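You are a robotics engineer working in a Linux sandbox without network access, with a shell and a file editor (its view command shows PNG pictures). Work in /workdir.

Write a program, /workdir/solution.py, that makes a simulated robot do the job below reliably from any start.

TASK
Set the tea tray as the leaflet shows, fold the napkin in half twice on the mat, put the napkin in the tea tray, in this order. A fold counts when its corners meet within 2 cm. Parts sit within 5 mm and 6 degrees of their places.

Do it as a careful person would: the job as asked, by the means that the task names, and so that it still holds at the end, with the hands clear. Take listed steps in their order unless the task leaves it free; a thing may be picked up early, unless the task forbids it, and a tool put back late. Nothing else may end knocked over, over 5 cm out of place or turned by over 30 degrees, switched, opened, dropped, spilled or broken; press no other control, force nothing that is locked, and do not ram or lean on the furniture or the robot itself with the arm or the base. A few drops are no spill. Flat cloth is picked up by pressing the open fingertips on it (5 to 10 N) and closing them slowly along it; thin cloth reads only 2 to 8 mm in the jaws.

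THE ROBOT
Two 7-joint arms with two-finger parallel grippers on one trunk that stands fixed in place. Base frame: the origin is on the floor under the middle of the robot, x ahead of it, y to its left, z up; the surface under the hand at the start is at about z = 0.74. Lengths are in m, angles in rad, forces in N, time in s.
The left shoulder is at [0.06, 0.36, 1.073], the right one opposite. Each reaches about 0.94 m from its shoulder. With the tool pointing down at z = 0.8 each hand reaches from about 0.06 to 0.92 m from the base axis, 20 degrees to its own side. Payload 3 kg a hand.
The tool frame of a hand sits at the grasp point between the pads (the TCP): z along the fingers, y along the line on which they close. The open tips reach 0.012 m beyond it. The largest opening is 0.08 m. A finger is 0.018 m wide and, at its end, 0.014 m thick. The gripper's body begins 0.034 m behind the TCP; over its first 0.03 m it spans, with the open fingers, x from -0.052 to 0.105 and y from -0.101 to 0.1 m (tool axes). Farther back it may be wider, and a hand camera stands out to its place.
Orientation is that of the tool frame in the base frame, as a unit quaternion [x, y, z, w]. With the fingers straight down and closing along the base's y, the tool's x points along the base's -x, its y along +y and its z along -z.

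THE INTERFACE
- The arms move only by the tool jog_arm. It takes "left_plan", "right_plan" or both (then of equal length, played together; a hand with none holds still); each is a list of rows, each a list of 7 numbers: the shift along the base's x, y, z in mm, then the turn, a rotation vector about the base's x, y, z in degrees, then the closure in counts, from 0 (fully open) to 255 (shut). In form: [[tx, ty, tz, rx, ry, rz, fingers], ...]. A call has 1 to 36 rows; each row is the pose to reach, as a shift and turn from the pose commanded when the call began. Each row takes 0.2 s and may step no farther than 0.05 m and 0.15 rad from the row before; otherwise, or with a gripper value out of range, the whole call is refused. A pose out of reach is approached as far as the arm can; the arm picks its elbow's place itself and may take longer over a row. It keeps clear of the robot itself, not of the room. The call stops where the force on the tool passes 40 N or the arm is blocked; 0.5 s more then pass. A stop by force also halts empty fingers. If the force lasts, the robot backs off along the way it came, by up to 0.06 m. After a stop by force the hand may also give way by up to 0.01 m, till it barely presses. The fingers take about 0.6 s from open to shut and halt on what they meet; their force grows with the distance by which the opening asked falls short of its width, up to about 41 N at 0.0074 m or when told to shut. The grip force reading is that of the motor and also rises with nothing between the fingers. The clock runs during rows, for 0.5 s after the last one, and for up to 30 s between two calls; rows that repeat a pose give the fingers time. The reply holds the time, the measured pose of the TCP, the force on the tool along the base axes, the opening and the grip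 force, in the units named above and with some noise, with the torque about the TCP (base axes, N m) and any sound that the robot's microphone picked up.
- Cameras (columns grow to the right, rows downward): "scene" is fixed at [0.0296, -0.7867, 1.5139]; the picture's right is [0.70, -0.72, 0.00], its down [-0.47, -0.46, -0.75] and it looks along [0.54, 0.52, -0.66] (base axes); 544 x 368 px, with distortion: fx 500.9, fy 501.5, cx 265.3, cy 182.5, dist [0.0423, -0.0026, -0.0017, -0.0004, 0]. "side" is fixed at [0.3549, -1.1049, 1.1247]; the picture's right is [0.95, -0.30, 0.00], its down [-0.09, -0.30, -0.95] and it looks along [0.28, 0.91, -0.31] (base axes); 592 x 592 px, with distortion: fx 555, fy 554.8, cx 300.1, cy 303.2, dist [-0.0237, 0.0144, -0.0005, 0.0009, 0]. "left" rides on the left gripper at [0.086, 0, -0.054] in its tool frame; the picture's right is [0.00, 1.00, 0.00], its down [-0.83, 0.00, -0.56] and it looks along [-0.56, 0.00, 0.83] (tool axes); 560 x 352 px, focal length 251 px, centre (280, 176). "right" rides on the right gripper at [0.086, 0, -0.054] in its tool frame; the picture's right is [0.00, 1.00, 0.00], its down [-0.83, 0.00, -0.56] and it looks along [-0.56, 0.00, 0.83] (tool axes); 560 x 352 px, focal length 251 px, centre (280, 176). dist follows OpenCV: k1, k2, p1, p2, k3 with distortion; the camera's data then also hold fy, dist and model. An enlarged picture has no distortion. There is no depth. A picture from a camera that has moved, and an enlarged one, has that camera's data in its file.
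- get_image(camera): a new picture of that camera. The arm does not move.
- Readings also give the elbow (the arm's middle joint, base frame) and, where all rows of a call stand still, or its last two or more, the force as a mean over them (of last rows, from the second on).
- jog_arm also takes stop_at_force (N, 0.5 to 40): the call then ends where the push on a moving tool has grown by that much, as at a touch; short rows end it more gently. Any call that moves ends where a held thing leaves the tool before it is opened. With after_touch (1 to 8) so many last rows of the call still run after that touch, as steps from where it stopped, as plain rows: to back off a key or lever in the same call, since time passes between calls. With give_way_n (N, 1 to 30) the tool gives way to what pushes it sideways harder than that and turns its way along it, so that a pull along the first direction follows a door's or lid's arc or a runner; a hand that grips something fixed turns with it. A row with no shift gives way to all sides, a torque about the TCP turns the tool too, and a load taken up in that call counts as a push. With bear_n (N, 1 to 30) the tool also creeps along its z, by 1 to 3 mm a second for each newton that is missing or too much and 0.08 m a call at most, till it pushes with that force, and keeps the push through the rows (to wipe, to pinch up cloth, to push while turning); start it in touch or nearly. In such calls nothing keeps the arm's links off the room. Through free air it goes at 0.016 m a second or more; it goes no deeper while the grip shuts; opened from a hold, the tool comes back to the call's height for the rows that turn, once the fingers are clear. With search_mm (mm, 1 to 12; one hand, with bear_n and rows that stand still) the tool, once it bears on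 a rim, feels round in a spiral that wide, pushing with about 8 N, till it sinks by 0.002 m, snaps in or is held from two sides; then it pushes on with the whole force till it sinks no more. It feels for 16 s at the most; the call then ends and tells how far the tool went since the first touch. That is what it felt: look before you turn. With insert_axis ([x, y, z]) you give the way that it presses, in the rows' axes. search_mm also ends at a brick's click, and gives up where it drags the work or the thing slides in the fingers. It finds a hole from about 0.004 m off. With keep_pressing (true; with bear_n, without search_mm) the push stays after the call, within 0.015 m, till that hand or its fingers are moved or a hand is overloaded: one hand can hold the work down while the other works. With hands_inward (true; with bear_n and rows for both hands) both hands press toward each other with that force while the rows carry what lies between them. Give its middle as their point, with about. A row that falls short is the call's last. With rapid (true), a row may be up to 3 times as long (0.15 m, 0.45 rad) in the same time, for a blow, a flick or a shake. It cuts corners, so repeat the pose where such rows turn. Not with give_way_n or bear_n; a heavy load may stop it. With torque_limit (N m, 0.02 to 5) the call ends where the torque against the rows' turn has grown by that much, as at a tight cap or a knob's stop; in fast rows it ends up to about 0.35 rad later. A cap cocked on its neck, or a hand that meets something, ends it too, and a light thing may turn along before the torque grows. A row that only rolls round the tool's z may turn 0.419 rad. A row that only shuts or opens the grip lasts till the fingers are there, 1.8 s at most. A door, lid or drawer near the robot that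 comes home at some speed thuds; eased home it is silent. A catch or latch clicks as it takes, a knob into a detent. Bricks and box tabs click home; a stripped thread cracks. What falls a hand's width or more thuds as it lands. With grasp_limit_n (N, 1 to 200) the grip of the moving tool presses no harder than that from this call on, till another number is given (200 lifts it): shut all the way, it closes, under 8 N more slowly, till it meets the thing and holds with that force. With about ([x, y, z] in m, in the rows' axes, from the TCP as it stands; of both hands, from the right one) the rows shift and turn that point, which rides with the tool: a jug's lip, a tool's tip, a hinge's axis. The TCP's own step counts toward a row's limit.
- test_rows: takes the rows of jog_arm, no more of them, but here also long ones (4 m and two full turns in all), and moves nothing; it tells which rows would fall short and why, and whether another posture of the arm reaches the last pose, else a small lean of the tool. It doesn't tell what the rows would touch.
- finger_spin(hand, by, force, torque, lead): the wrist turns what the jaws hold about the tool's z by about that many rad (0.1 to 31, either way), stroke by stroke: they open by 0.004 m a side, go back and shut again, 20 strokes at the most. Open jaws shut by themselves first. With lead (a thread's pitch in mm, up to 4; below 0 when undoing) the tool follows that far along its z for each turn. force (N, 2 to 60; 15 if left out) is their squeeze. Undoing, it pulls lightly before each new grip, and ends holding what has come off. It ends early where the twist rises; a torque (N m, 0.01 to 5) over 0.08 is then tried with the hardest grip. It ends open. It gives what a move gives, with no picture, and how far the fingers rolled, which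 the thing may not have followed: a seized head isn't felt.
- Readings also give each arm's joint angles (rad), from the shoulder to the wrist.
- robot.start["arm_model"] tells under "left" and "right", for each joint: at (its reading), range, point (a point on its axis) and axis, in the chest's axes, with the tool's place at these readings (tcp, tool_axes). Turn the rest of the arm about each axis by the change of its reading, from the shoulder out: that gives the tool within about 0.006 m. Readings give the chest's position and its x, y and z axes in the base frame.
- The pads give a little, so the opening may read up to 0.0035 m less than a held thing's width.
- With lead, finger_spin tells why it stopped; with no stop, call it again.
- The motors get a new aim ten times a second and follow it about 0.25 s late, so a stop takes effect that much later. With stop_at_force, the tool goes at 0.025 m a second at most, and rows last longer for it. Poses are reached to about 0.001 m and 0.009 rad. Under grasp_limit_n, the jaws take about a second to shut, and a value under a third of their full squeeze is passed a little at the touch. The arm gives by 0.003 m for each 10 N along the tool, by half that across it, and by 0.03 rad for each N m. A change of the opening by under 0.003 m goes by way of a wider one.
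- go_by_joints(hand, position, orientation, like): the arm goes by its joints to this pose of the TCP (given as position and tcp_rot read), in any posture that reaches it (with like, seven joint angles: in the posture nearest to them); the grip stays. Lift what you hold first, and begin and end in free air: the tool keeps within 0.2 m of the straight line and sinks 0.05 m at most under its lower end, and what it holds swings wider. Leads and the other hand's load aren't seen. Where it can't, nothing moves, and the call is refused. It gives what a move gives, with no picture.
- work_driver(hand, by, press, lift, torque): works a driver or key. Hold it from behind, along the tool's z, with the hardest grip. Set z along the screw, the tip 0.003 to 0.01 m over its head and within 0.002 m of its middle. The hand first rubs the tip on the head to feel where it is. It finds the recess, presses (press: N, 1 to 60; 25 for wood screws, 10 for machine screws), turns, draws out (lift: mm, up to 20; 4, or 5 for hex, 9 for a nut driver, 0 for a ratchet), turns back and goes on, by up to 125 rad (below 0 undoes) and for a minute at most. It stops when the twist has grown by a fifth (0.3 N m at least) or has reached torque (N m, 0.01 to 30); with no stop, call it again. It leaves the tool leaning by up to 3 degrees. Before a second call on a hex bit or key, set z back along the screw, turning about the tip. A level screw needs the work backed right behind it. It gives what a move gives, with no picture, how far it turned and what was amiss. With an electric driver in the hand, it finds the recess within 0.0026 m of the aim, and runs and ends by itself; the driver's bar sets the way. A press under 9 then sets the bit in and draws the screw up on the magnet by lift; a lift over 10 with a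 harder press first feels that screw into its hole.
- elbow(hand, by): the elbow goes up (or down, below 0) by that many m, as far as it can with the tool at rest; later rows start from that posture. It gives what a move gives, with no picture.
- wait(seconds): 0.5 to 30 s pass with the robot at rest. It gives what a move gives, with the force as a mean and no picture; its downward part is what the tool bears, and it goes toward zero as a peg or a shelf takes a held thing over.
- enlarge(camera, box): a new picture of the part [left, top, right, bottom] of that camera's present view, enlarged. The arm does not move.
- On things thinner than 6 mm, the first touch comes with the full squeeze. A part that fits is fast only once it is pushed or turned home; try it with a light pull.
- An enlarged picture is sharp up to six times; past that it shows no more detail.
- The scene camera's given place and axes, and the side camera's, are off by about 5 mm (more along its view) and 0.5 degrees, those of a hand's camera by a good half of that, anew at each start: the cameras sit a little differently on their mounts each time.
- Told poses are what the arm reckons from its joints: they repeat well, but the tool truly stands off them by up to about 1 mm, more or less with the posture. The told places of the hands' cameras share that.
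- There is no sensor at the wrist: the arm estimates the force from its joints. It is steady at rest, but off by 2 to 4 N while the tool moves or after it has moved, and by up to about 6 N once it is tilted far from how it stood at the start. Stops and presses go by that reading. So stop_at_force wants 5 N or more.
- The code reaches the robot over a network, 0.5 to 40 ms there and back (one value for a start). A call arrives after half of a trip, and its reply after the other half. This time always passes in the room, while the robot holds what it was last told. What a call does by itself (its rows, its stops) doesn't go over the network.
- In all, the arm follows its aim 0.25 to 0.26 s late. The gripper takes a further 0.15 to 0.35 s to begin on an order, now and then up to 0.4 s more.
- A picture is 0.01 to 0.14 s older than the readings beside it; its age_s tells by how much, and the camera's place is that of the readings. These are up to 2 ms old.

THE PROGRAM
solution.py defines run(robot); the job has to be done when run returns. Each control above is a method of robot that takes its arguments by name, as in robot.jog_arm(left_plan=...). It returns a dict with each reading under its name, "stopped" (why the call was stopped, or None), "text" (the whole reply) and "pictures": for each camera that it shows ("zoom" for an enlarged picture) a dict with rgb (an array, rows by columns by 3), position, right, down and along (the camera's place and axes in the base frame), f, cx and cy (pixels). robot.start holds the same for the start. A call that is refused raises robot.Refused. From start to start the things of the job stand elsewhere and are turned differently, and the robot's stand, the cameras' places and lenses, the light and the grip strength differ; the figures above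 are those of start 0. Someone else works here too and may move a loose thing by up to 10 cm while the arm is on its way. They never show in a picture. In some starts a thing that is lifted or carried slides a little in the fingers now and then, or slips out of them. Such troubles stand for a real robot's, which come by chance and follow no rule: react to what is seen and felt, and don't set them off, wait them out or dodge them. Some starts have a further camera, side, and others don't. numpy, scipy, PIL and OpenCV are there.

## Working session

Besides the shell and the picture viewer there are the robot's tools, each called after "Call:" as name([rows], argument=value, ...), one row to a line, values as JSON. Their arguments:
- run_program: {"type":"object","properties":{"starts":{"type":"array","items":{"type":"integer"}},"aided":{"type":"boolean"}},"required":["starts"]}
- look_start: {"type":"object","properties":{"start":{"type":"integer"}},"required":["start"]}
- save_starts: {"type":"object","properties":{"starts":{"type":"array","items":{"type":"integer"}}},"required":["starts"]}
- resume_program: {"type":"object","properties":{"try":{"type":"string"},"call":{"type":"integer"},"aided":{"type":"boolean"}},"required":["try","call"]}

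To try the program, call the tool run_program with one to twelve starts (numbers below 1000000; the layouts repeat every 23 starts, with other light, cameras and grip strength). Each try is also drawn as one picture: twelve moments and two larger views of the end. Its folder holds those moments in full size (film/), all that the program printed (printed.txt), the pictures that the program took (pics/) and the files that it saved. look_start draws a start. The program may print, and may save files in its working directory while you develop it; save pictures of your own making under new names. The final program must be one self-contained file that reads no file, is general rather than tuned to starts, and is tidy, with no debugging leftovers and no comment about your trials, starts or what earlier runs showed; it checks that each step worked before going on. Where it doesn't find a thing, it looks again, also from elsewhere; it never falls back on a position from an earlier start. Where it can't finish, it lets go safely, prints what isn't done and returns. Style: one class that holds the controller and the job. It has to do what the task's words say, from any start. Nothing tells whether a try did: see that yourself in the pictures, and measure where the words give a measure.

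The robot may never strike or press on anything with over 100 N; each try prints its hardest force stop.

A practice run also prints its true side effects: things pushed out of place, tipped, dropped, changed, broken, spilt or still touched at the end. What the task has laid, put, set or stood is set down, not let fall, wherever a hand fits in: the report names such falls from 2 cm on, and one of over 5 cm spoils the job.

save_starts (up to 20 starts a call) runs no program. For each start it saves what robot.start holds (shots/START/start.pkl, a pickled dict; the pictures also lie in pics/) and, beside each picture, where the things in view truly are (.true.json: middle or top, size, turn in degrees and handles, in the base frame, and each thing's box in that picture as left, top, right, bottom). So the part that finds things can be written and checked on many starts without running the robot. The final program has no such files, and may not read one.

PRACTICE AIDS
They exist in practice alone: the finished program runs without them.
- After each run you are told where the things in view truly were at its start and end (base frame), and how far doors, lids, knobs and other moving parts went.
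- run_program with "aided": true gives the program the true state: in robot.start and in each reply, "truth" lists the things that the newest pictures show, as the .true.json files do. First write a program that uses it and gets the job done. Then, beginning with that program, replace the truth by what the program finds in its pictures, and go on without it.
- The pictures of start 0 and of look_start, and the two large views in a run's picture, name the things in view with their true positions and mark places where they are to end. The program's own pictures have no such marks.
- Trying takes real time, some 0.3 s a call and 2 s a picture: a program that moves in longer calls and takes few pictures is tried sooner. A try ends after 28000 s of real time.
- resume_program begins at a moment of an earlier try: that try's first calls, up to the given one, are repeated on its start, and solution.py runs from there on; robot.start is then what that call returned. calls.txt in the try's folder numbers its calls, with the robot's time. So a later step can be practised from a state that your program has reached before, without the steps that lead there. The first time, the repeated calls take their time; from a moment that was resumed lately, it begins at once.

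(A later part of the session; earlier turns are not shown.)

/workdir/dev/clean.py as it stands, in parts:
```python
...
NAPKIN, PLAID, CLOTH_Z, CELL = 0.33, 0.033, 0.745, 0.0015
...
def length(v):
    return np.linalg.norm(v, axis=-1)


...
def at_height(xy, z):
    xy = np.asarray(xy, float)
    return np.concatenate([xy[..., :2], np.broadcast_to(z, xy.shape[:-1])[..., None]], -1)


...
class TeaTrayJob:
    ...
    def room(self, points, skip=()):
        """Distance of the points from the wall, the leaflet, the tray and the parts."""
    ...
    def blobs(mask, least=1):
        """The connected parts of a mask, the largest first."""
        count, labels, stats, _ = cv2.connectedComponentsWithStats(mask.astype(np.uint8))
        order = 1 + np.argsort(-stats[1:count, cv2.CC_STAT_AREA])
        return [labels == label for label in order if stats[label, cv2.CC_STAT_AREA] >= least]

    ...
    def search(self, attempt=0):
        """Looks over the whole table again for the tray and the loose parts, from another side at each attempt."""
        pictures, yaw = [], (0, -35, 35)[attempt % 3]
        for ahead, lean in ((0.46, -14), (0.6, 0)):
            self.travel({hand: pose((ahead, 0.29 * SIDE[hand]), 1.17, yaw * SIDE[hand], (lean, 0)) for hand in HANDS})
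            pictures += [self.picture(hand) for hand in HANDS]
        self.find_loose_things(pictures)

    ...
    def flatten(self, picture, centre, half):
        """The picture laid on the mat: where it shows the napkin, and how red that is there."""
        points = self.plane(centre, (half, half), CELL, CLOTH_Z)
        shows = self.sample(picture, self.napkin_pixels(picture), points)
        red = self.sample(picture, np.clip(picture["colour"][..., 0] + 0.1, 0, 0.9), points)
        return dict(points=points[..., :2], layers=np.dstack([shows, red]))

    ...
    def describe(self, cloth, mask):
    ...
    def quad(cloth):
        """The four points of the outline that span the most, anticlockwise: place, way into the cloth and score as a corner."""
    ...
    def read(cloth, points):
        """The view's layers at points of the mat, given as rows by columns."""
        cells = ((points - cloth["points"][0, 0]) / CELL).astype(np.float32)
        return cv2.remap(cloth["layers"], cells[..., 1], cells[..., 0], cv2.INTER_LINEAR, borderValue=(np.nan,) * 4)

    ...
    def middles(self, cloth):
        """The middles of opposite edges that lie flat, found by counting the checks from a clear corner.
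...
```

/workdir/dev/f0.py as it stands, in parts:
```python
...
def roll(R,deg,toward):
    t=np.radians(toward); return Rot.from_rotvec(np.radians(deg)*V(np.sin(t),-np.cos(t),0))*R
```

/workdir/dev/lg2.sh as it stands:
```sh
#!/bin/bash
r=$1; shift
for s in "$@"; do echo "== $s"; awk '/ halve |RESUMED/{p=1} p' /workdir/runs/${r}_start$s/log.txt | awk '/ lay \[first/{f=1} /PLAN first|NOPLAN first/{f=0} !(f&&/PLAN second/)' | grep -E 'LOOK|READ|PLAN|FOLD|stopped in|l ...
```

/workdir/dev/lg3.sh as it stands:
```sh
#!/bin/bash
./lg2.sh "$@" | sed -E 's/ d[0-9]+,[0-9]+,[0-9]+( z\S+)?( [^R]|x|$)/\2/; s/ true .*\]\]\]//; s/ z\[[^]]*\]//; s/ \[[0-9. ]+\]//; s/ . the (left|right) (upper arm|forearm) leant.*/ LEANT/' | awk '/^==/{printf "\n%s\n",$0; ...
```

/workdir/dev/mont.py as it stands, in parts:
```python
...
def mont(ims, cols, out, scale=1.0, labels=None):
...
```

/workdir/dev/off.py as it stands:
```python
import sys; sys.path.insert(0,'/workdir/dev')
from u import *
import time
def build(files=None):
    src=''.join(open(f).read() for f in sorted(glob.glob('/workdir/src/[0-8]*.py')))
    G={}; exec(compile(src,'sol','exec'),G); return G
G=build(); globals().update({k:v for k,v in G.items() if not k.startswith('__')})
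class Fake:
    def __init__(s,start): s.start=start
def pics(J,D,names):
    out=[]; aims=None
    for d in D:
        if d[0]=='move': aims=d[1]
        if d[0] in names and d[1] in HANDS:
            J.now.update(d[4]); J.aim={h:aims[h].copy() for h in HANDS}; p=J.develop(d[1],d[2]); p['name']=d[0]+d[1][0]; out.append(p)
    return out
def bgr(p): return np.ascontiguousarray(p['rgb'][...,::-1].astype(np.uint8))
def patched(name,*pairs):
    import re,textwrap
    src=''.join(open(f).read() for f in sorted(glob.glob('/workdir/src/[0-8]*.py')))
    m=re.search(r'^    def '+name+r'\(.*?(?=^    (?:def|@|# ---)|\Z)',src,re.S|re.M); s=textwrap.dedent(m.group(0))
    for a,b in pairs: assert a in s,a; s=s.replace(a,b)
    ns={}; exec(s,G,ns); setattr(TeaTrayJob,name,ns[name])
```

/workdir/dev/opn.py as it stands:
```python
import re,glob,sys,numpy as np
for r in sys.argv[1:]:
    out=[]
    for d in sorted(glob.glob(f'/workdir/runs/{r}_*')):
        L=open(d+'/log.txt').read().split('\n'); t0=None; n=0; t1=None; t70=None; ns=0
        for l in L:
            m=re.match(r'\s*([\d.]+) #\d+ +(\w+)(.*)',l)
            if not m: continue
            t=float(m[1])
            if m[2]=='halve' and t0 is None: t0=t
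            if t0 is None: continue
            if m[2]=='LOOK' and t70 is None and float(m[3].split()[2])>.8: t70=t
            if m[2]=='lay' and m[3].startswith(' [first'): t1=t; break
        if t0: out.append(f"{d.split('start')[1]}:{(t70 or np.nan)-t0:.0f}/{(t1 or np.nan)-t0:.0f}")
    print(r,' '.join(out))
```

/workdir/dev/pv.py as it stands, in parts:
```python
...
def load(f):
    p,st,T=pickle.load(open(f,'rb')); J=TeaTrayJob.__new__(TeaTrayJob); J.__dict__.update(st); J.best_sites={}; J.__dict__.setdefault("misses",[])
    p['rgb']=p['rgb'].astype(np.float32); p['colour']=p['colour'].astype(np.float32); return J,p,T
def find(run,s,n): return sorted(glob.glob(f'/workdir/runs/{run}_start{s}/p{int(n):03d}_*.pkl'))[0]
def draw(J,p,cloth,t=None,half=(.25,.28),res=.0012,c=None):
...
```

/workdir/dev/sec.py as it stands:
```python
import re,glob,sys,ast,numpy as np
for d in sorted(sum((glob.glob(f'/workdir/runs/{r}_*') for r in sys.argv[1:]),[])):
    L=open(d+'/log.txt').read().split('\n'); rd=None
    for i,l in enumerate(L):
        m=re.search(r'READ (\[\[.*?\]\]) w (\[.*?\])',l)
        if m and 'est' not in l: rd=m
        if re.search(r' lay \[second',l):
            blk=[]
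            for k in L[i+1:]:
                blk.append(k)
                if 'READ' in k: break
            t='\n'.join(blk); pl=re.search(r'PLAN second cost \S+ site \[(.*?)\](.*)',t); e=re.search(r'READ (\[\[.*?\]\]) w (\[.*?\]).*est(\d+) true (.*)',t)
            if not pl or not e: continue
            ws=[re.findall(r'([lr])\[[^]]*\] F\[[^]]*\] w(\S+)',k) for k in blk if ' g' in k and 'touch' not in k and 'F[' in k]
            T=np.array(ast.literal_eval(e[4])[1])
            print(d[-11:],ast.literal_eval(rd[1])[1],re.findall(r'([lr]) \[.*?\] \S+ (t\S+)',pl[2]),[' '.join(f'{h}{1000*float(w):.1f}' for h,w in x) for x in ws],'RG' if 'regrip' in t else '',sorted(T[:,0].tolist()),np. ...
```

```bash
cd /workdir/dev && python3 sec.py 109 113; python3 opn.py 109 113; diff <(cat /tmp/src_109/*.py) <(cat ../src/*.py) | head -150 | cut -c1-200 | grep -v '^---' | head -5
```

```text
109_start46 [-6, 1] [('r', 't4'), ('l', 't16')] ['l1.9 r7.2', 'l2.3', 'l2.7'] RG [-21, -18, 3, 9] 8 sh -6
109_start47 [-9, 0] [('l', 't12'), ('r', 't16')] ['l3.3 r1.9', 'r2.6'] RG [-16, -13, 1, 30] 20 sh -3
109_start48 [-8, 1] [('l', 't12'), ('r', 't11')] ['l3.2 r2.0', 'r2.8'] RG [-19, -9, 3, 15] 18 sh -2
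109_start50 [-9, -5] [('l', 't12'), ('r', 't16')] ['l2.3 r2.3', 'r4.9'] RG [-18, -16, 1, 18] 28 sh 2
109_start51 [-6, 3] [('r', 't12'), ('l', 't16')] ['l1.9 r3.0', 'l1.9', 'l8.1'] RG [-2, 0, 1, 5] 11 sh -1
109_start54 [-6, -3] [('l', 't4'), ('r', 't21')] ['l1.8 r2.2', 'r1.9', 'r2.7'] RG [-1, -1, 8, 14] 3 sh 0
109_start57 [-7, 3] [('r', 't-4'), ('l', 't21')] ['l2.4 r7.1', 'l3.1']  [-3, 1, 4, 14] 13 sh 1
109_start60 [-6, 0] [('r', 't4'), ('l', 't21')] ['l4.4 r1.6', 'l4.4'] RG [-2, 2, 8, 10] 3 sh 0
109_start66 [-8, -2] [('l', 't12'), ('r', 't21')] ['l6.0 r2.6']  [-1, 0, 6, 30] 26 sh -1
109_start67 [-13, 0] [('l', 't4'), ('r', 't11')] ['l7.2 r2.3', 'r2.9'] RG [-3, 1, 4, 21] 13 sh 1
113_start69 [-8, 0] [('r', 't4'), ('l', 't16')] ['l5.6 r2.0']  [-2, 1, 2, 37] 24 sh -1
113_start70 [-7, -1] [('l', 't12'), ('r', 't16')] ['l3.4 r2.8']  [-1, 0, 5, 43] 10 sh -1
113_start75 [-10, -2] [('r', 't-4'), ('l', 't21')] ['l3.8 r8.8']  [0, 1, 11, 12] 7 sh 0
113_start75 [-11, -4] [('r', 't-4'), ('l', 't21')] ['l3.4 r7.4', 'r2.2']  [6, 7, 23, 35] 22 sh 1
113_start78 [-6, 3] [('r', 't-4'), ('l', 't16')] ['l2.1 r8.1', 'l2.1', 'l7.2'] RG [-2, 3, 19, 37] 42 sh -1
113_start85 [-9, -3] [('l', 't12'), ('r', 't16')] ['l1.9 r5.6']  [3, 3, 8, 16] 11 sh 0
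113_start88 [-6, 2] [('l', 't12'), ('r', 't21')] ['l11.0 r11.2', 'l1.8 r1.9', 'r2.2', 'r2.1', 'r2.2', 'r2.6'] RG [-11, -8, 0, 13] 36 sh -8
113_start89 [-8, 4] [('l', 't12'), ('r', 't21')] ['l2.0 r2.5']  [0, 0, 2, 12] 14 sh -1
113_start90 [-8, 2] [('l', 't4'), ('r', 't16')] ['l7.5 r2.9']  [-1, 1, 7, 10] 9 sh -1
109 46:146/228 47:276/342 48:638/805 50:535/606 51:276/348 54:264/477 57:216/378 59:228/893 60:238/372 63:526/676 66:228/319 67:131/247
113 69:489/784 70:199/291 71:390/nan 73:564/nan 75:161/195 78:672/804 82:164/351 85:353/734 86:312/417 88:260/390 89:211/328 90:174/250
19a20
> PATIENCE = 2400.0
67c68
<                    covers=(-0.16, 0.01, 0.085), then=("drag", (-0.024, 0.056, 135)), leave=0.012, speed=0.07, flips=(0,),
>                    covers=(-0.16, 0.01, 0.085), then=("drag", (-0.024, 0.056, 135)), leave=0.045, speed=0.07, flips=(0,),
```

```bash
cd /workdir/dev && ./lg3.sh 113 88 89 90 82 | sed -E 's/\|[0-9]+ [-0-9.]+ \([^)]*\)( unhook)?x*( S)?//g' | cut -c1-1500; cat q5.py q7.py; grep -n "LOOK p" ../runs/113_start75/log.txt | sed -n 9,16p | cut -c1-60
```

```text
== 88
 halve rope:-0.3 triangle:0.0 sheet:1.4 Fl triangle:0.3 LEANT square:1.4 first:0.9|635 .52 d4,21,334 [-1,1;-1,2;-2,1] w [5,3] S|654 .52 d1,18,329 [0,2;-6,2;-1,0] w [2,-1] second:0.1|743 .29 [-8,16;-15,16;0,1] w [15,11] est28 T[[-11,30;-8,35;0,-1;13,16] reopen|745 .29 [-6,18;-14,18;-1,0] w [12,8] est28 T[[-9,30;-7,34;1,-2;15,15] S rope:-0.3 halve triangle:0.0 sheet:1.4 sheet:3.6 sheet:3.4 NOPLAN sheet 3 triangle:0.0 square:1.0 square:0.9||
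== 89
 halve rope:-0.3 triangle:-0.0 sheet:0.9 square:0.6 first:0.8|604 .52 d2,10,336 [0,1;0,2;-1,1] w [4,1] S|618 .52 d4,8,335 [-4,4;-8,4;-7,0] w [-4,-4] second:0.0|657 .27 [-1,1;-1,-1;-1,-2] w [9,13] est15 T[[0,-2;0,2;2,-1;12,12] reopen|659 .26 [2,0;0,-1;-1,-1] w [8,12] est13 T[[2,-2;2,2;3,0;14,13] S rope:-0.4 halve triangle:-0.0 sheet:1.3 square:3.3 square:2.4 Fl S square:6.6 LEANT square:0.7 square:2.2 Fl square:1.3||
== 90
 halve rope:0.3 rope:0.0 triangle:0.2 sheet:0.4 first:0.4|521 .52 d15,16,342 [2,3;1,3;1,0] w [3,-2] S|536 .52 d8,12,339 [0,5;1,5;0,1] w [10,1] S|550 .52 d6,12,339 [0,8;-9,9;-3,1] w [-4,-9] S|566 .52 d4,7,341 [0,1;-8,2;-2,1] w [-6,-9] second:0.3|607 .27 [-1,-3;-1,-4;-1,-2] w [21,15] est16 T[[10,4;7,8;1,-1;-1,1] reopen|609 .27 [-1,-1;-1,-3;-1,-1] w [15,12] est13 T[[11,6;8,10;2,1;0,3] S rope:-0.4 halve triangle:0.2 square:1.8 NOPLAN sheet 1 rope:-0.1 triangle:0.3 sheet:1.3 NOPLAN square 4 sheet:1.3 Fr sheet:2.4 Fl Fl Fr LEANT sheet:2- LEANT NOPLAN sheet 4 triangle:1.3 sheet:0.9 square:4.6 Fr S square:4.2 Fl||
== 82
 halve rope:-0.4 triangle:-0.0 sheet:1.8 NOPLAN square 4 sheet:1.2 NOPLAN first 4 recentrexx S NOPLAN first 8 recentre S NOPLAN first 8 NOPLAN square 4 NOPLAN sheet 4 NOPLAN triangle 2 rope:-0.4 sheet:3.9 rope:-0.0 triangle:1.4 sheet:1.5 NOPLAN square 4 sheet:1.3 -> pinch False recentrexx S NOPLAN square 4 sheet:1.5 Fr NOPLAN square 4 sheet:3.3 LEANT NOPLAN sheet 4 NOPLAN triangle 2 rope:0.2 rope:0.3 rope:-0.0||
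from pv import *
import re
ims=[];lab=[]
for a in sys.argv[1:]:
    run,s=a.split(':'); L=open(f'/workdir/runs/{run}_start{s}/log.txt').read().split('\n'); stow=False; plan=None
    for l in L:
        if ' stow ' in l and '->' not in l: stow=True
        if '-> stow' in l: stow=False
        m=re.search(r'PLAN drag cost (\S+) from \[(.*?)\] site \[(.*?)\] yaw (\S+)',l)
        if m and stow: plan=m
        m=re.search(r'LOOK p(\d+)',l)
        if m and plan:
            J,p,T=load(find(run,s,m[1])); site=vec(*eval(plan[3])); c=placed(J.tray,(*COMPARTMENT,0))[:2]
            im,Q=draw(J,p,None,T['napkin'],(.18,.18),.0011,c)
            o=placed(site,DRAG_OUTLINE)[:,:2]; o=np.r_[o[:5],o[5:][::-1]]
            cv2.polylines(im,[np.array([Q(q) for q in o])],True,(0,255,0),1)
            g=vec(*eval(plan[2])); cv2.arrowedLine(im,Q(g),Q(g[:2]+.05*unit(g[2])),(255,0,0),2)
            b=placed(placed(J.tray,(*COMPARTMENT,0)),[(x*COMPARTMENT_HALF[0],y*COMPARTMENT_HALF[1],0) for x,y in((1,1),(1,-1),(-1,-1),(-1,1))])
            cv2.polylines(im,[np.array([Q(q) for q in b])],True,(255,255,0),1)
            ims.append(im); lab.append(f'{run}/{s} c{plan[1]} {plan[4]} t{wrap(site[2]-J.tray[2]):.0f}'); plan=None
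mont(ims,4,'/workdir/dev/a.png',1.0,lab)
from pv import *
import re
ims=[];lab=[]
for a in sys.argv[2:]:
    run,s=a.split(':'); L=open(f'/workdir/runs/{run}_start{s}/log.txt').read().split('\n'); arm=False
    for l in L:
        if re.search(sys.argv[1],l): arm=True
        m=re.search(r'LOOK p(\d+)',l)
        if m and arm:
            J,p,T=load(find(run,s,m[1])); c=vec(*T['napkin']['centre'][:2]); cl=J.flatten(p,c,.2); cl.update(tips=[],corners=[])
            im,Q=draw(J,p,cl,T['napkin'],(.135,.135),.00072,c)
            ims.append(im); lab.append(f'{run}/{s} p{m[1]}'); break
mont(ims,4,'/workdir/dev/a.png',1.0,lab)
239: 437.8 #215   LOOK p47 area 0.52 0.98 0.87 0.92 0.95 [16
255: 456.2 #227   LOOK p48 area 0.52 0.92 0.95 0.95 0.88 [17
278: 497.0 #241   LOOK p51 area 0.27 0.83 0.86 0.57 0.90 [17
297: 529.9 #255   LOOK p54 area 0.28 0.81 0.40 0.69 0.40 [14
308: 543.3 #264   LOOK p56 area 0.28 0.86 0.40 0.74 0.40 [15
315: 547.2 #268   LOOK p58 area 0.30 0.88 0.40 0.72 0.40 [15
321: 549.4 #270   LOOK p59 area 0.28 0.87 0.40 0.76 0.40 [15
329: 563.4 #277   LOOK p60 area 0.24 0.86 0.40 0.74 0.62 [16
```

```bash
cd /workdir/dev && cat > q11.py <<'E'
from pv import *
import re
ims=[];lab=[]
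for a in sys.argv[2:]:
    run,s=a.split(':'); L=open(f'/workdir/runs/{run}_start{s}/log.txt').read().split('\n'); last=None; seq=[]
    for i,l in enumerate(L):
        m=re.search(r'LOOK p(\d+) area (\S+)',l)
        if m: last=(int(m[1]),float(m[2]))
        if 'READ [' in l: seq.append((last,'est' in l))
    if sys.argv[1]=='first': seq=[x for x,y in zip(seq,seq[1:]) if not x[1] and y[1]]
    else: seq=[x for x,y in zip(seq,[(0,0)]+seq) if x[1] and x[0][0]-(y[0][0] if y[0] else 0)>1][:3]
    for (n,_),_ in seq:
        J,p,T=load(find(run,s,n)); t=T['napkin']; c=np.array(t['centre'][:2])
        im,Q=draw(J,p,None,t,(.2,.2) if sys.argv[1]=='first' else (.15,.15),.001 if sys.argv[1]=='first' else .00075,c); ims.append(im); lab.append(f'{s} p{n} z'+str([int(1000*q[2]-743) for q in t['own_corners']]))
mont(ims,4,'/workdir/dev/a.png',1.0,lab)
E
python3 q11.py second 113:69 113:70 113:75 113:78 113:88 113:89 113:90
```

```text
(no output)
```

View /workdir/dev/a.png

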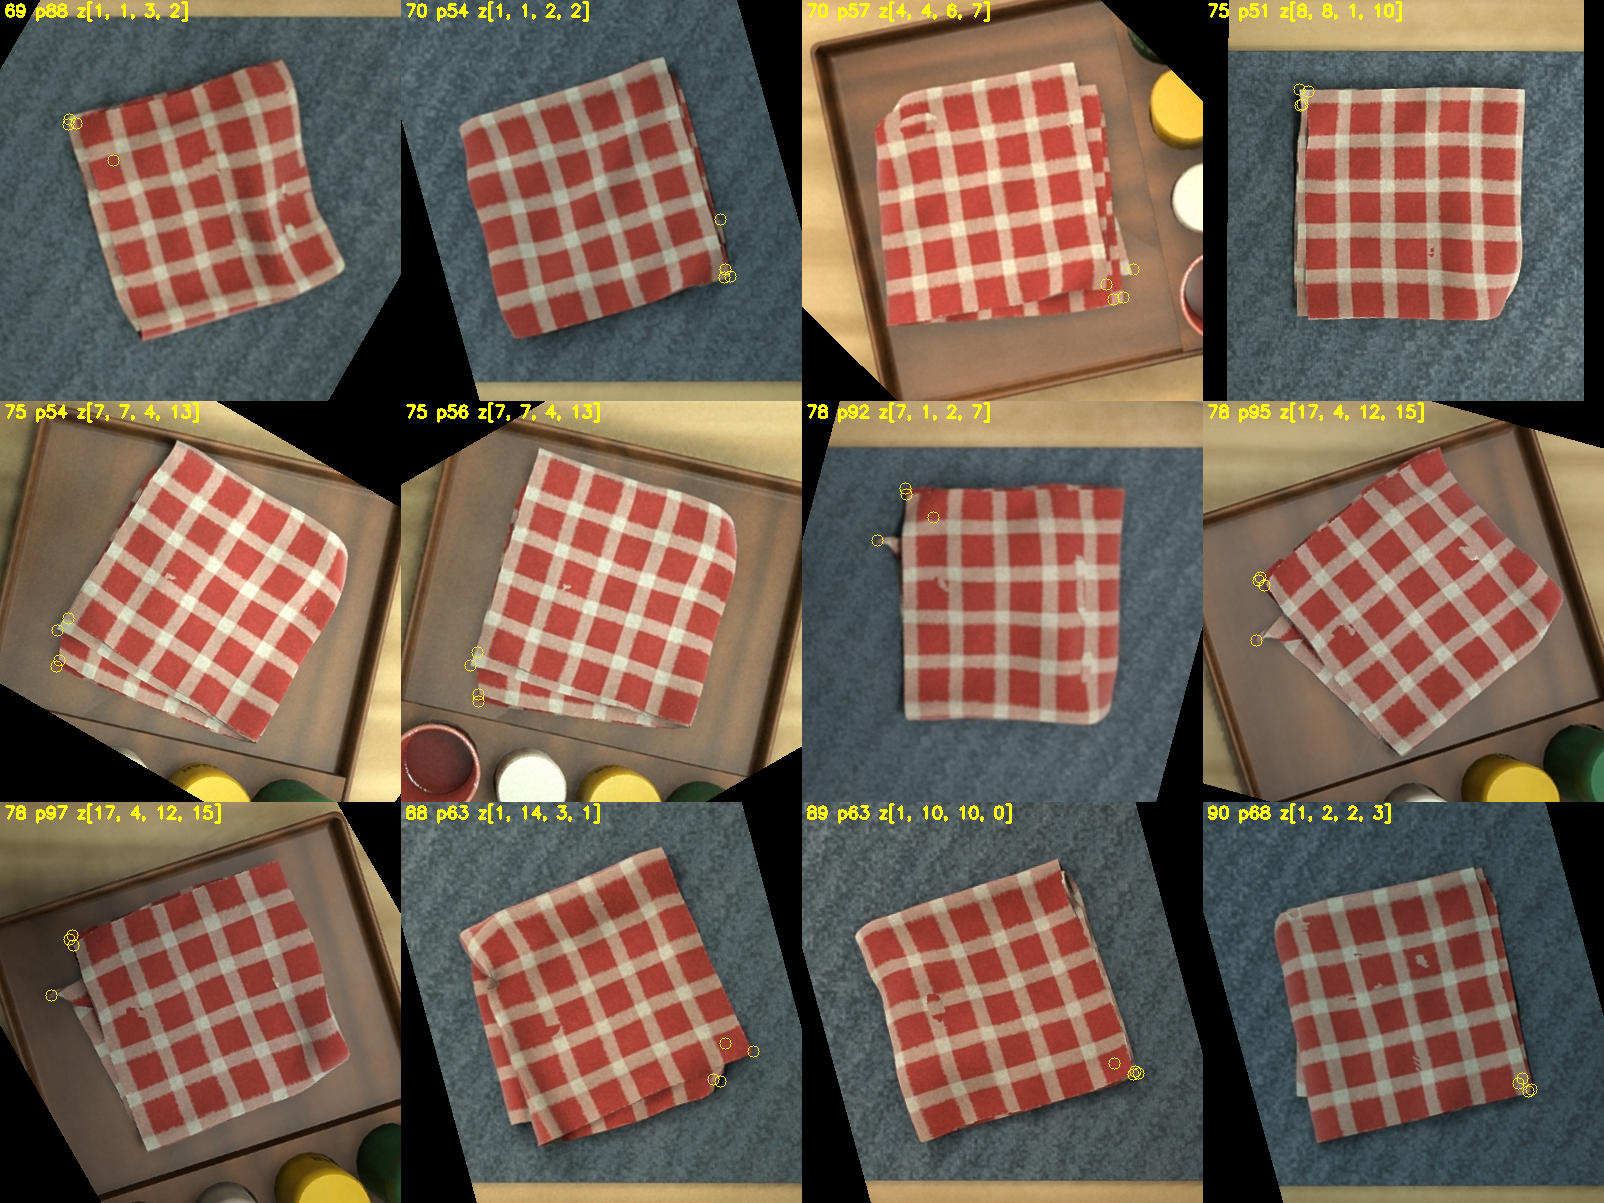

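```bash
cd /workdir/dev && for r in 106 107 108 109; do for d in ../runs/${r}_start*; do s=${d##*start}; ./lg3.sh $r $s | tr '|' '\n' | grep -E -A1 'stow drag' | sed -E 's/^[0-9]+ \.[0-9]+ \[[^]]*\]//' | cut -c1-90 | tr '\n' ' ' | sed "s/^/$r:$s /; s/$/\n/"; done; done | grep stow; grep -A12 'def let_go' /tmp/7_fold_pre.py; grep -A14 'PLAN drag' ../runs/113_start75/log.txt | head -18 | cut -c1-220;  grep -A14 'PLAN drag' ../runs/113_start70/log.txt | head -14 | cut -c1-220
```

```text
109:47  w [6,13] est18 T[[-3,1;-3,13;1,-2;33,-4] stow drag:1.2  w [9,16] est38 T[[-16,-4;-17,11;1,-1;11,-17] S 
109:51  w [2,7] est9 T[[0,2;1,2;-2,-2;5,9] stow drag:1.0  w [8,-1] est6 T[[-9,6;-7,6;-4,7;-7,6] drag:4.8 
109:54  w [26,10] est15 T[[-1,-4;-1,-3;14,-6;8,-6] stow drag:0.8  w [19,16] est20 T[[3,-3;-1,-3;12,-15;10,-9] S 
109:57  w [4,12] est13 T[[4,-4;-3,-4;1,1;14,9] stow drag:0.8  w [5,8] est29 T[[-4,-26;-12,-17;1,2;7,-22] S 
109:60  w [15,0] est5 T[[-9,-1;3,0;1,2;-1,1] stow drag:0.7  w [21,12] est13 T[[-5,1;0,0;4,1;2,2] drag:1.3 Fr 
109:66  w [12,13] est16 T[[2,-1;-2,3;0,0;27,24] stow drag:0.4  w [-7,4] est18 T[[-6,-9;-9,1;1,2;5,-5] S 
109:67  w [22,-1] est16 T[[-18,4;1,0;6,2;-12,11] stow drag:0.4  w [14,10] est16 T[[-15,1;2,-1;4,-7;-11,1] S 
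    def let_go(self, hands, shift, press):
        """Opens the hands, if asked to with the tips on the cloth so that they spread its pleat, and takes them up.

        A long shift follows the opening, so that the rear finger lays the pinched end flat.
        """
        shares = np.r_[np.linspace(0, 1, 6), 1]
        slides = shares if length(shift) < 0.03 else np.r_[0 * shares, shares[1:]]
        openings = 46 * np.pad(shares, (0, len(slides) - len(shares)), "edge")
        rows = {hand: shifted(self.aim[hand], slides[:, None] * shift, opening=openings) for hand in hands}
        if press:
            rows = {hand: self.skimming(own, 0.002) for hand, own in rows.items()}
            self.move({hand: [own[0]] for hand, own in rows.items()}, 0.03)
        if self.play(rows):
           PLAN drag cost 0.82 from [0.5371, 0.0512, -137.7854] site [0.6053, -0.4353, -75.8811] yaw -48>14 L0 z0.855
              pic p053_stow_drag right 
 504.7 #245     offset [<cloth>, <cloth>, [0.5371, 0.0512], True] 
            -> offset [0.009, -0.003]
 504.7 #245     pinch [{right:<cloth>}, 11] 
                . r[0.5279, 0.0311, 0.7581] F[0.9, 1.3, 1.4] w0.0494 g0.1 touch
                . r[0.5467, 0.0483, 0.7581] F[-0.2, -1.3, 12.0] w0.003 g3.9 
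            -> pinch True
 522.9 #251     let_go [[right], [0.0088, -0.0349], False] 
            pic p054_stow_look right 
 529.9 #255   LOOK p54 area 0.28 0.81 0.40 0.69 0.40 [149 190 158 167] [237 234]
           FOLD  dists [5, 12, 22, 27, 32, 37] z[7, 7, 4, 13] open 0.27 mid [0.582, -0.356]
           READ [[0, -6], [0, -39], [0, -33]] w [-10, 19] [0.88 0.99] est38 true [[], [[1, -12], [4, 0], [12, -36], [12, -31]]]
 529.9 #255   look_at_tray [] 
              pic p055_stow_look_at_tray right 
           PLAN drag cost 1.24 from [0.7198, 0.0053, 61.2852] site [0.7297, 0.5605, 51.7652] yaw -29>-38 L0 z0.865
              pic p056_stow_drag left 
 579.2 #285     offset [<cloth>, <cloth>, [0.7198, 0.0053], True] 
            -> offset [0.0036, -0.0072]
 579.2 #285     pinch [{left:<cloth>}, 11] 
                . l[0.7355, 0.0193, 0.7582] F[0.1, 1.2, 0.1] w0.0499 g0.1 touch
                . l[0.7261, -0.001, 0.7577] F[2.5, 5.5, 11.4] w0.0022 g8.6 
            -> pinch True
 598.8 #291     let_go [[left], [0.0223, 0.0283], False] 
            pic p057_stow_look left 
 606.0 #295   LOOK p57 area 0.28 0.40 0.91 0.40 0.73 [153 149 175 184] [225 240]
           FOLD  dists [8, 12, 16, 22, 23, 27] z[4, 4, 6, 7] open 0.27 mid [0.676, 0.494]
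           READ [[-1, -2], [-8, -18], [-15, -16]] w [6, 12] [0.98 0.98] est31 true [[], [[10, -20], [-10, -9], [-9, -1], [2, 2]]]
        -> stow True
```

```bash
cd /workdir/dev && python3 q11.py first 113:69 113:70 113:75 113:78 113:85 113:88 113:89 113:90 109:66 109:67 109:57
```

```text
(no output)
```

View /workdir/dev/a.png

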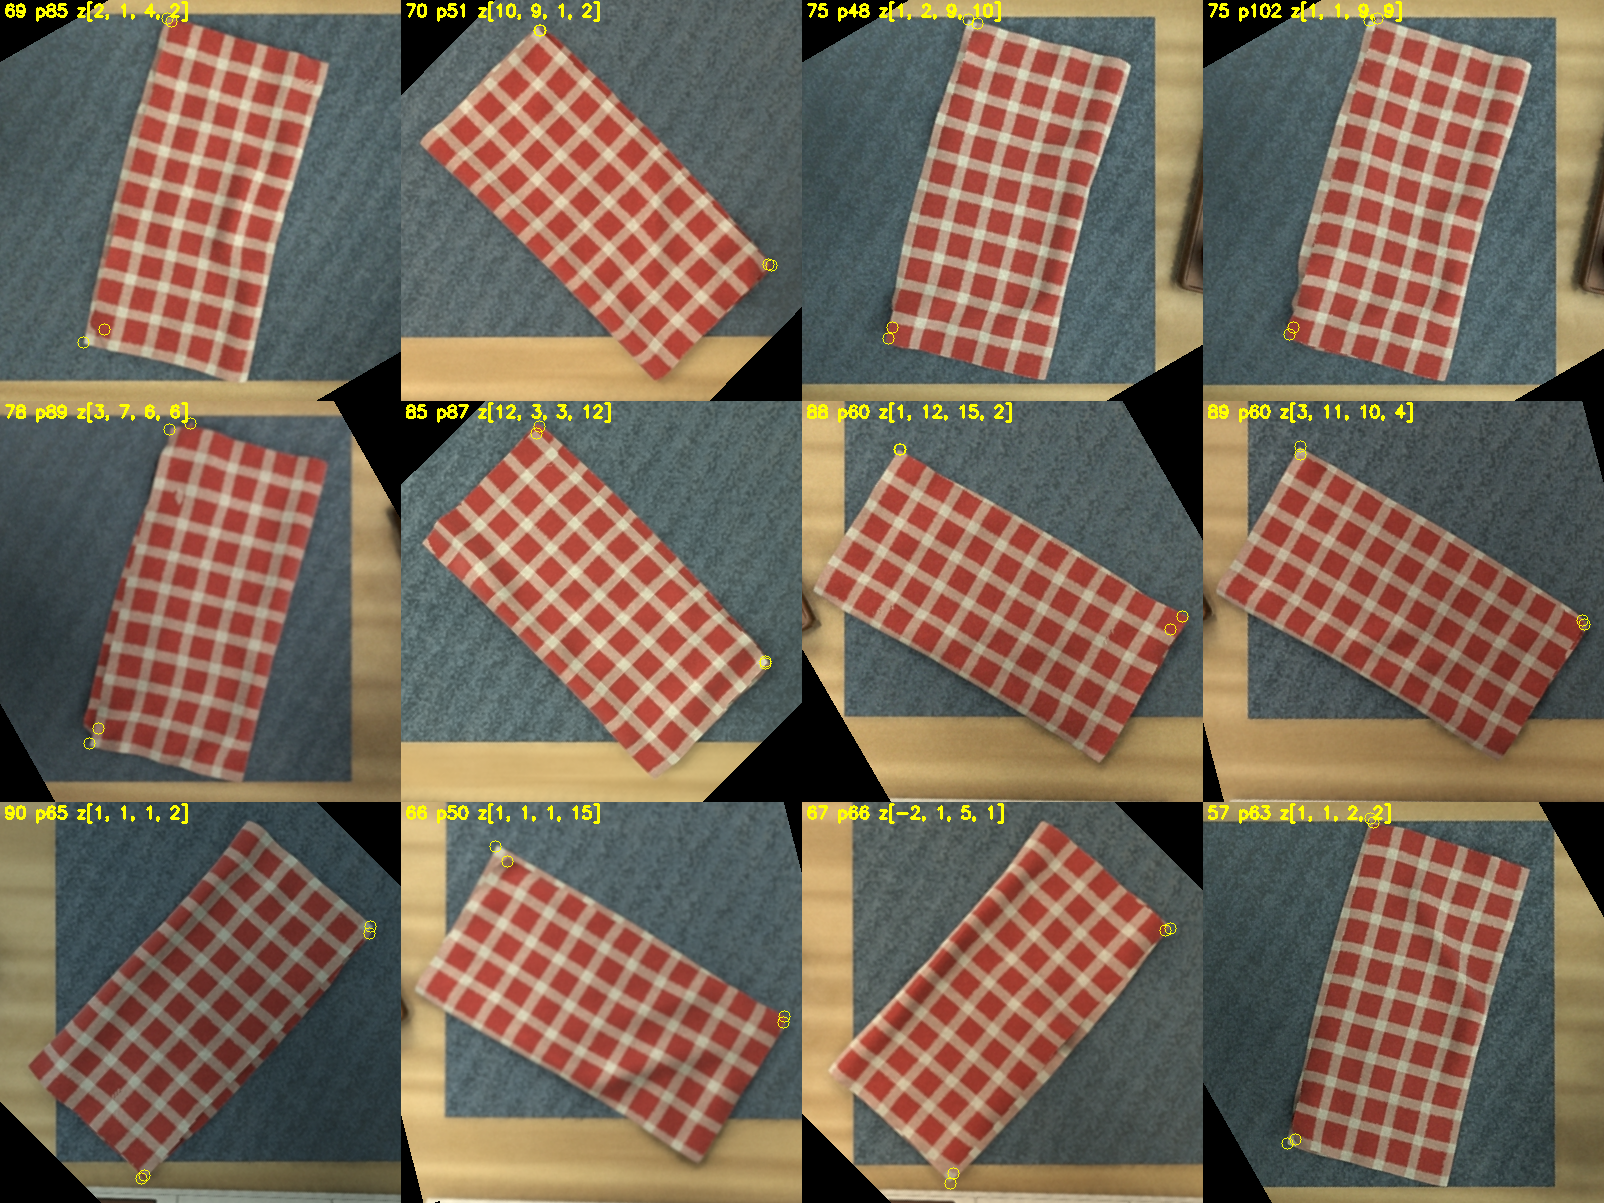

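```bash
cd /workdir/dev && cat > dr.py <<'E'
import re,glob,numpy as np
for f in sorted(glob.glob('/workdir/runs/*/log.txt')):
    run=f.split('/')[-2]
    if int(run.split('_')[0])<60: continue
    L=open(f).read().split('\n'); before=None; cur=None; d=None
    for l in L:
        m=re.search(r'FOLD .*dists \[(.*?)\]',l)
        if m: d=int(m[1].split(',')[-1])
        m=re.search(r'PLAN drag cost (\S+) from \[(.*?)\] site \[(.*?)\] yaw (\S+) L(\S+)',l)
        if m: a,b=(np.array(eval(m[i])) for i in(2,3)); cur=dict(d=d,w=[],turn=(b[2]-a[2]+180)%360-180,len=np.hypot(*(a-b)[:2]),b=before,L=m[5])
        m=re.search(r'\. [lr]\[.*?\] F\[.*?\] w(\S+) g',l)
        if m and cur and float(m[1])<.02: cur['w'].append(round(1000*float(m[1]),1))
        if 'READ' in l:
            m=re.search(r'true .*?(\[\[-?\d+, -?\d+\].*)\]$',l); t=re.sub(r'\], \[',';',m[1]).replace(' ','').strip('[]') if m else None
            if cur: print(run,cur['w'],f"turn {cur['turn']:.0f} len {cur['len']:.2f} L{cur['L']}",cur['d'],'>',d,'|',cur['b'],'>',t); cur=None
            before=t
E
python3 dr.py | cut -c1-190 | tail -45; ls ../runs | tail -62 | tr '\n' ' '
```

```text
097_start24 [2.3] turn -140 len 0.61 L0 17 > 8 | 5,-3;-2,-3;-1,-1;11,7 > -1,-1;-4,0;3,2;4,2
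098_start17 [2.7] turn -25 len 0.13 L12 19 > 18 | -11,16;-15,11;-18,5;-2,-1 > -13,13;-13,12;-17,7;-2,-1
098_start17 [] turn 56 len 0.37 L12 8 > 8 | 3,-2;2,-3;-4,-6;0,-2 > 2,-2;1,-3;-4,-6;-1,-1
098_start17 [2.5] turn 56 len 0.37 L12 8 > 9 | 2,-2;1,-3;-4,-6;-1,-1 > -2,-8;-2,-6;-4,-2;-2,1
098_start17 [] turn 171 len 0.26 L0 9 > 9 | -2,-8;-2,-6;-4,-2;-2,1 > -2,-8;-3,-6;-5,-2;-3,1
098_start17 [] turn 172 len 0.26 L0 9 > 9 | -2,-8;-3,-6;-5,-2;-3,1 > -2,-9;-3,-7;-5,-2;-3,0
098_start17 [] turn 172 len 0.26 L0 9 > 9 | -2,-9;-3,-7;-5,-2;-3,0 > -2,-8;-3,-7;-5,-2;-2,1
098_start3 [] turn 0 len 0.11 L0 17 > 17 | 3,-6;1,-4;15,5;5,6 > 3,-5;1,-3;16,5;6,7
098_start3 [] turn 52 len 0.65 L12 22 > 22 | -12,5;2,-2;1,15;-9,17 > -12,4;2,-2;1,15;-9,17
098_start3 [] turn 51 len 0.65 L12 22 > 22 | -12,4;2,-2;1,15;-9,17 > -12,4;2,-2;0,15;-10,17
098_start3 [] turn 54 len 0.65 L12 22 > 22 | -12,4;2,-2;0,15;-10,17 > -11,4;2,-2;1,15;-9,17
098_start3 [] turn 52 len 0.65 L12 22 > 22 | -11,4;2,-2;1,15;-9,17 > -12,4;2,-2;0,15;-10,17
098_start3 [] turn 53 len 0.65 L12 22 > 22 | -12,4;2,-2;0,15;-10,17 > -12,4;2,-2;1,15;-9,17
100_start52 [2.9] turn 6 len 0.02 L0 38 > 41 | 7,-37;13,-33;-1,0;-1,-34 > 3,-41;8,-38;-2,1;-6,-34
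100_start52 [2.9] turn -9 len 0.03 L0 19 > 20 | 0,-19;5,-16;-2,0;-6,-16 > -3,-20;3,-19;-3,0;-8,-18
100_start52 [7.8] turn -4 len 0.02 L0 14 > 8 | -2,0;4,8;-1,0;-8,1 > -5,-3;-3,1;-2,-2;-10,-4
100_start52 [5.5] turn 62 len 0.47 L0 8 > 8 | -5,-3;-3,1;-2,-2;-10,-4 > -3,-5;-3,-1;0,-2;-8,-4
100_start55 [1.2] turn -0 len 0.04 L0 34 > 34 | 0,1;8,8;-19,-13;-19,21 > 1,1;9,6;-16,-17;-20,17
100_start55 [1.8] turn -2 len 0.05 L0 34 > 58 | 1,1;21,12;-4,-11;-12,22 > None
100_start55 [2.4] turn 9 len 0.03 L0 31 > 30 | 0,-7;6,8;25,-16;23,-8 > 1,-8;7,6;25,-18;24,-10
100_start55 [5.6] turn 29 len 0.47 L0 22 > 23 | 1,-4;5,6;22,-7;21,-1 > -2,-8;5,3;18,-16;16,-10
100_start55 [2.6] turn -159 len 0.48 L12 24 > 42 | -2,-7;4,4;18,-15;16,-10 > 0,-11;4,3;21,-35;19,-28
100_start55 [4.8] turn 1 len 0.00 L0 42 > 42 | 0,-11;4,3;21,-35;19,-28 > -3,-14;5,2;15,-39;13,-33
100_start58 [2.9] turn 62 len 0.55 L0 27 > 16 | 9,5;-1,3;0,-6;20,12 > 2,-13;-1,1;1,-9;12,0
100_start58 [0.0, 0.0, 0.0] turn -142 len 0.55 L12 16 > 20 | 2,-13;-1,3;0,-8;12,-1 > 0,-18;-2,2;0,-10;11,-4
100_start65 [2.5] turn 66 len 0.17 L0 25 > 31 | 1,-1;22,-15;5,-17;16,-9 > -1,3;15,-24;1,-22;10,-5
100_start65 [2.2] turn -80 len 0.21 L0 31 > 36 | -1,3;15,-24;1,-22;10,-5 > 0,2;-4,-34;-16,-29;-7,-10
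100_start65 [2.5] turn -171 len 0.24 L32 36 > 35 | 0,2;-4,-34;-16,-29;-7,-10 > 0,1;-2,-34;-16,-30;-7,-10
100_start65 [1.8] turn -6 len 0.01 L22 24 > 24 | 2,3;10,-19;-3,-16;1,-1 > 1,3;10,-20;-4,-16;-1,-1
109_start46 [4.6] turn -28 len 0.12 L0 32 > 28 | -17,8;-19,9;1,1;12,8 > -18,9;-18,11;1,3;9,5
109_start47 [1.9] turn 9 len 0.05 L0 44 > 39 | -5,19;-6,19;1,-2;37,19 > -16,1;-14,14;2,-1;21,-4
109_start47 [1.9] turn -34 len 0.54 L0 41 > 40 | -3,1;-3,13;1,-2;33,-4 > -16,-4;-17,11;1,-1;11,-17
109_start48 [2.4] turn 2 len 0.11 L0 40 > 31 | 28,1;6,9;-11,6;-2,19 > 16,-6;4,7;-12,4;-9,12
109_start50 [2.3] turn 2 len 0.11 L0 44 > 40 | 0,2;23,31;-13,13;-20,20 > 0,2;20,23;-14,5;-19,15
109_start51 [2.4] turn -99 len 0.50 L0 13 > 5 | 0,2;1,2;-2,-2;5,9 > -9,6;-7,6;-4,7;-7,6
109_start51 [5.4] turn 68 len 0.14 L12 5 > 4 | -9,6;-7,6;-4,7;-7,6 > -6,0;-3,0;-2,-3;-4,0
109_start54 [2.9] turn 13 len 0.52 L0 16 > 18 | -1,-4;-1,-3;14,-6;8,-6 > 3,-3;-1,-3;12,-15;10,-9
109_start57 [6.8] turn 9 len 0.53 L0 21 > 28 | 4,-4;-3,-4;1,1;14,9 > -4,-26;-12,-17;1,2;7,-22
109_start60 [8.5, 2.8] turn 95 len 0.44 L0 12 > 9 | -9,-1;3,0;1,2;-1,1 > -5,1;0,0;4,1;2,2
109_start60 [1.8] turn -0 len 0.01 L0 9 > 7 | -5,1;0,0;4,1;2,2 > -4,-2;2,-2;3,-2;2,-1
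109_start66 [2.3] turn 16 len 0.38 L0 36 > 15 | 2,-1;-2,3;0,0;27,24 > -6,-9;-9,1;1,2;5,-5
109_start67 [2.3] turn 34 len 0.41 L0 24 > 21 | -18,4;1,0;6,2;-12,11 > -15,1;2,-1;4,-7;-11,1
113_start70 [2.2] turn -10 len 0.56 L0 44 > 27 | 43,-6;-1,-1;5,1;0,4 > 10,-20;-10,-9;-9,-1;2,2
113_start75 [3.0] turn 62 len 0.49 L0 13 > 37 | 0,-6;1,1;12,-4;11,-3 > 1,-12;4,0;12,-36;12,-31
113_start78 [2.7] turn 38 len 0.43 L0 45 > 47 | 37,-19;19,23;-2,1;3,2 > 32,-30;-2,0;-2,3;4,1
095_start24 096_start24 097_start24 098_start0 098_start1 098_start13 098_start17 098_start2 098_start21 098_start3 098_start4 098_start5 098_start6 098_start8 098_start9 100_start46 100_start47 100_start48 100_start49 100_start50 100_start52 100_start54 100_start55 100_start56 100_start58 100_start63 100_start65 101_start54 102_start54 103_start54 104_start54 105_start54 106_start54 107_start54 108_start54 109_start46 109_start47 109_start48 109_start50 109_start51 109_start54 109_start57 109_start59 109_start60 109_start63 109_start66 109_start67 110_start46 111_start46 112_start46 113_start69 113_start70 113_start71 113_start73 113_start75 113_start78 113_start82 113_start85 113_start86 113_start88 113_start89 113_start90 
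```

```bash
cd /workdir/dev && nproc && cat > ac.py <<'E'
from pv import *
import re
from multiprocessing import Pool
jobs=[]
for f in sorted(glob.glob('/workdir/runs/1[01][39]_*/log.txt')):
    run,s=f.split('/')[-2].split('_start'); L=open(f).read().split('\n')
    for i,l in enumerate(L):
        m=re.search(r'LOOK p(\d+) area (\S+)',l)
        if m and float(m[2])>.955: jobs.append((run,s,int(m[1]),any('PLAN first' in x for x in L[i:i+6])))
def one(j):
    J,p,T=load(find(*j[:3])); t=T['napkin']; mid=np.array(t['centre'][:2]); cloth=J.flatten(p,mid,.3); shows=cloth['layers'][...,0]
    pieces=J.blobs((shows>.5)&(J.room(at_height(cloth['points'],.78),['tray'])>.004),1500); cloth=J.describe(cloth,ndimage.binary_fill_holes(pieces[0]))
    q=J.quad(cloth); tips=np.array([k['tip'] for k in q]); C=np.array(t['own_corners']); o=[length(C[:,:2]-x).argmin() for x in tips]; C=C[o]
    sides=np.minimum(*(length(tips-np.roll(tips,s,0)) for s in(1,-1)))
    return j,cloth['area']/NAPKIN**2,[k['score'] for k in q],tips,sides,C,len(J.middles(cloth)),cloth['inside'][::3]
if __name__=='__main__':
    with Pool(os.cpu_count()) as P: R=P.map(one,jobs)
    pickle.dump(R,open('/tmp/ac.pkl','wb')); print(len(R))
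E
sed -i 's/^import re$/import re,os/' ac.py; time OMP_NUM_THREADS=1 OPENBLAS_NUM_THREADS=1 timeout 100 python3 ac.py; head -12 ../runs/112_start46/log.txt | cut -c1-200; ls *.py | tr '\n' ' '; ls -t x*.py | head -3
```

```text
2
144
RESUMED 109:46:58 499.1 499.1
 499.1 #259 quarter [<fold -106>] 
            pic p001_quarter_look left 
 500.1 #261   LOOK p1 area 0.52 0.73 0.93 0.94 0.96 [174 335 167 330] [379 369]
           FOLD  dists [6, 9, 324, 330, 332, 338]  open 0.51 mid [0.568, 0.038]
           READ [[-4, 3], [-5, 1], [0, -3]] w [-2, 5] [0.98 0.98]  true [[[-6, 3], [-1, -5]], [[0, -5], [0, 1]]]
 500.1 #261   trim [<fold -105>] 
          -> trim False
 500.1 #261   lay [second, <cloth>, [[0, [[0.5502, -0.0332, 74.7152], [0.5903, 0.1048, -105.2848]]]]] 
           PLAN second cost 0.12 site [0.5563, -0.0649, 194.7834] r [ 0.55  -0.033] 75>105 t4 L12 l [0.59  0.105] -105>-75 t16 L16
              pic p002_quarter_lay right 
 505.6 #263     offset [<cloth>, <cloth>, [0.5502, -0.0332], True] 
ac.py base.py big.py c1.py cal.py clean.py crn.py cv.py cz.py dr.py e1.py e103.py e105.py e108.py e2.py e3.py e4.py e5.py ed.py est3.py f0.py f1.py f2.py flap.py flap2.py flap3.py fv.py k0.py lay.py looks.py mkres.py mont.py off.py oldp.py opn.py peeks.py pk.py pm.py pst.py pv.py q1.py q10.py q11.py q2.py q3.py q4.py q5.py q6.py q7.py q8.py q9.py rv.py sec.py shot.py states.py t0.py t1.py t10.py t11.py t12.py t13.py t14.py t15.py t16.py t17.py t18.py t19.py t2.py t20.py t21.py t22.py t23.py t24.py t25.py t3.py t30.py t31.py t32.py t33.py t34.py t35.py t36.py t37.py t38.py t39.py t4.py t40.py t41.py t42.py t43.py t44.py t5.py t50.py t51.py t52.py t53.py t54.py t55.py t56.py t57.py t58.py t59.py t6.py t60.py t61.py t62.py t63.py t7.py t8.py t9.py t_survey.py tail.py tr.py u.py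 x1.py x10.py x11.py x12.py x13.py x14.py x2.py x20.py x21.py x22.py x23.py x24.py x25.py x26.py x27.py x28.py x3.py x30.py x31.py x32.py x33.py x34.py x35.py x4.py x40.py x41.py x5.py x6.py x7.py x8.py x9.py x7.py
x41.py
x40.py
real	0m58.413s
user	1m49.734s
sys	0m1.533s
```

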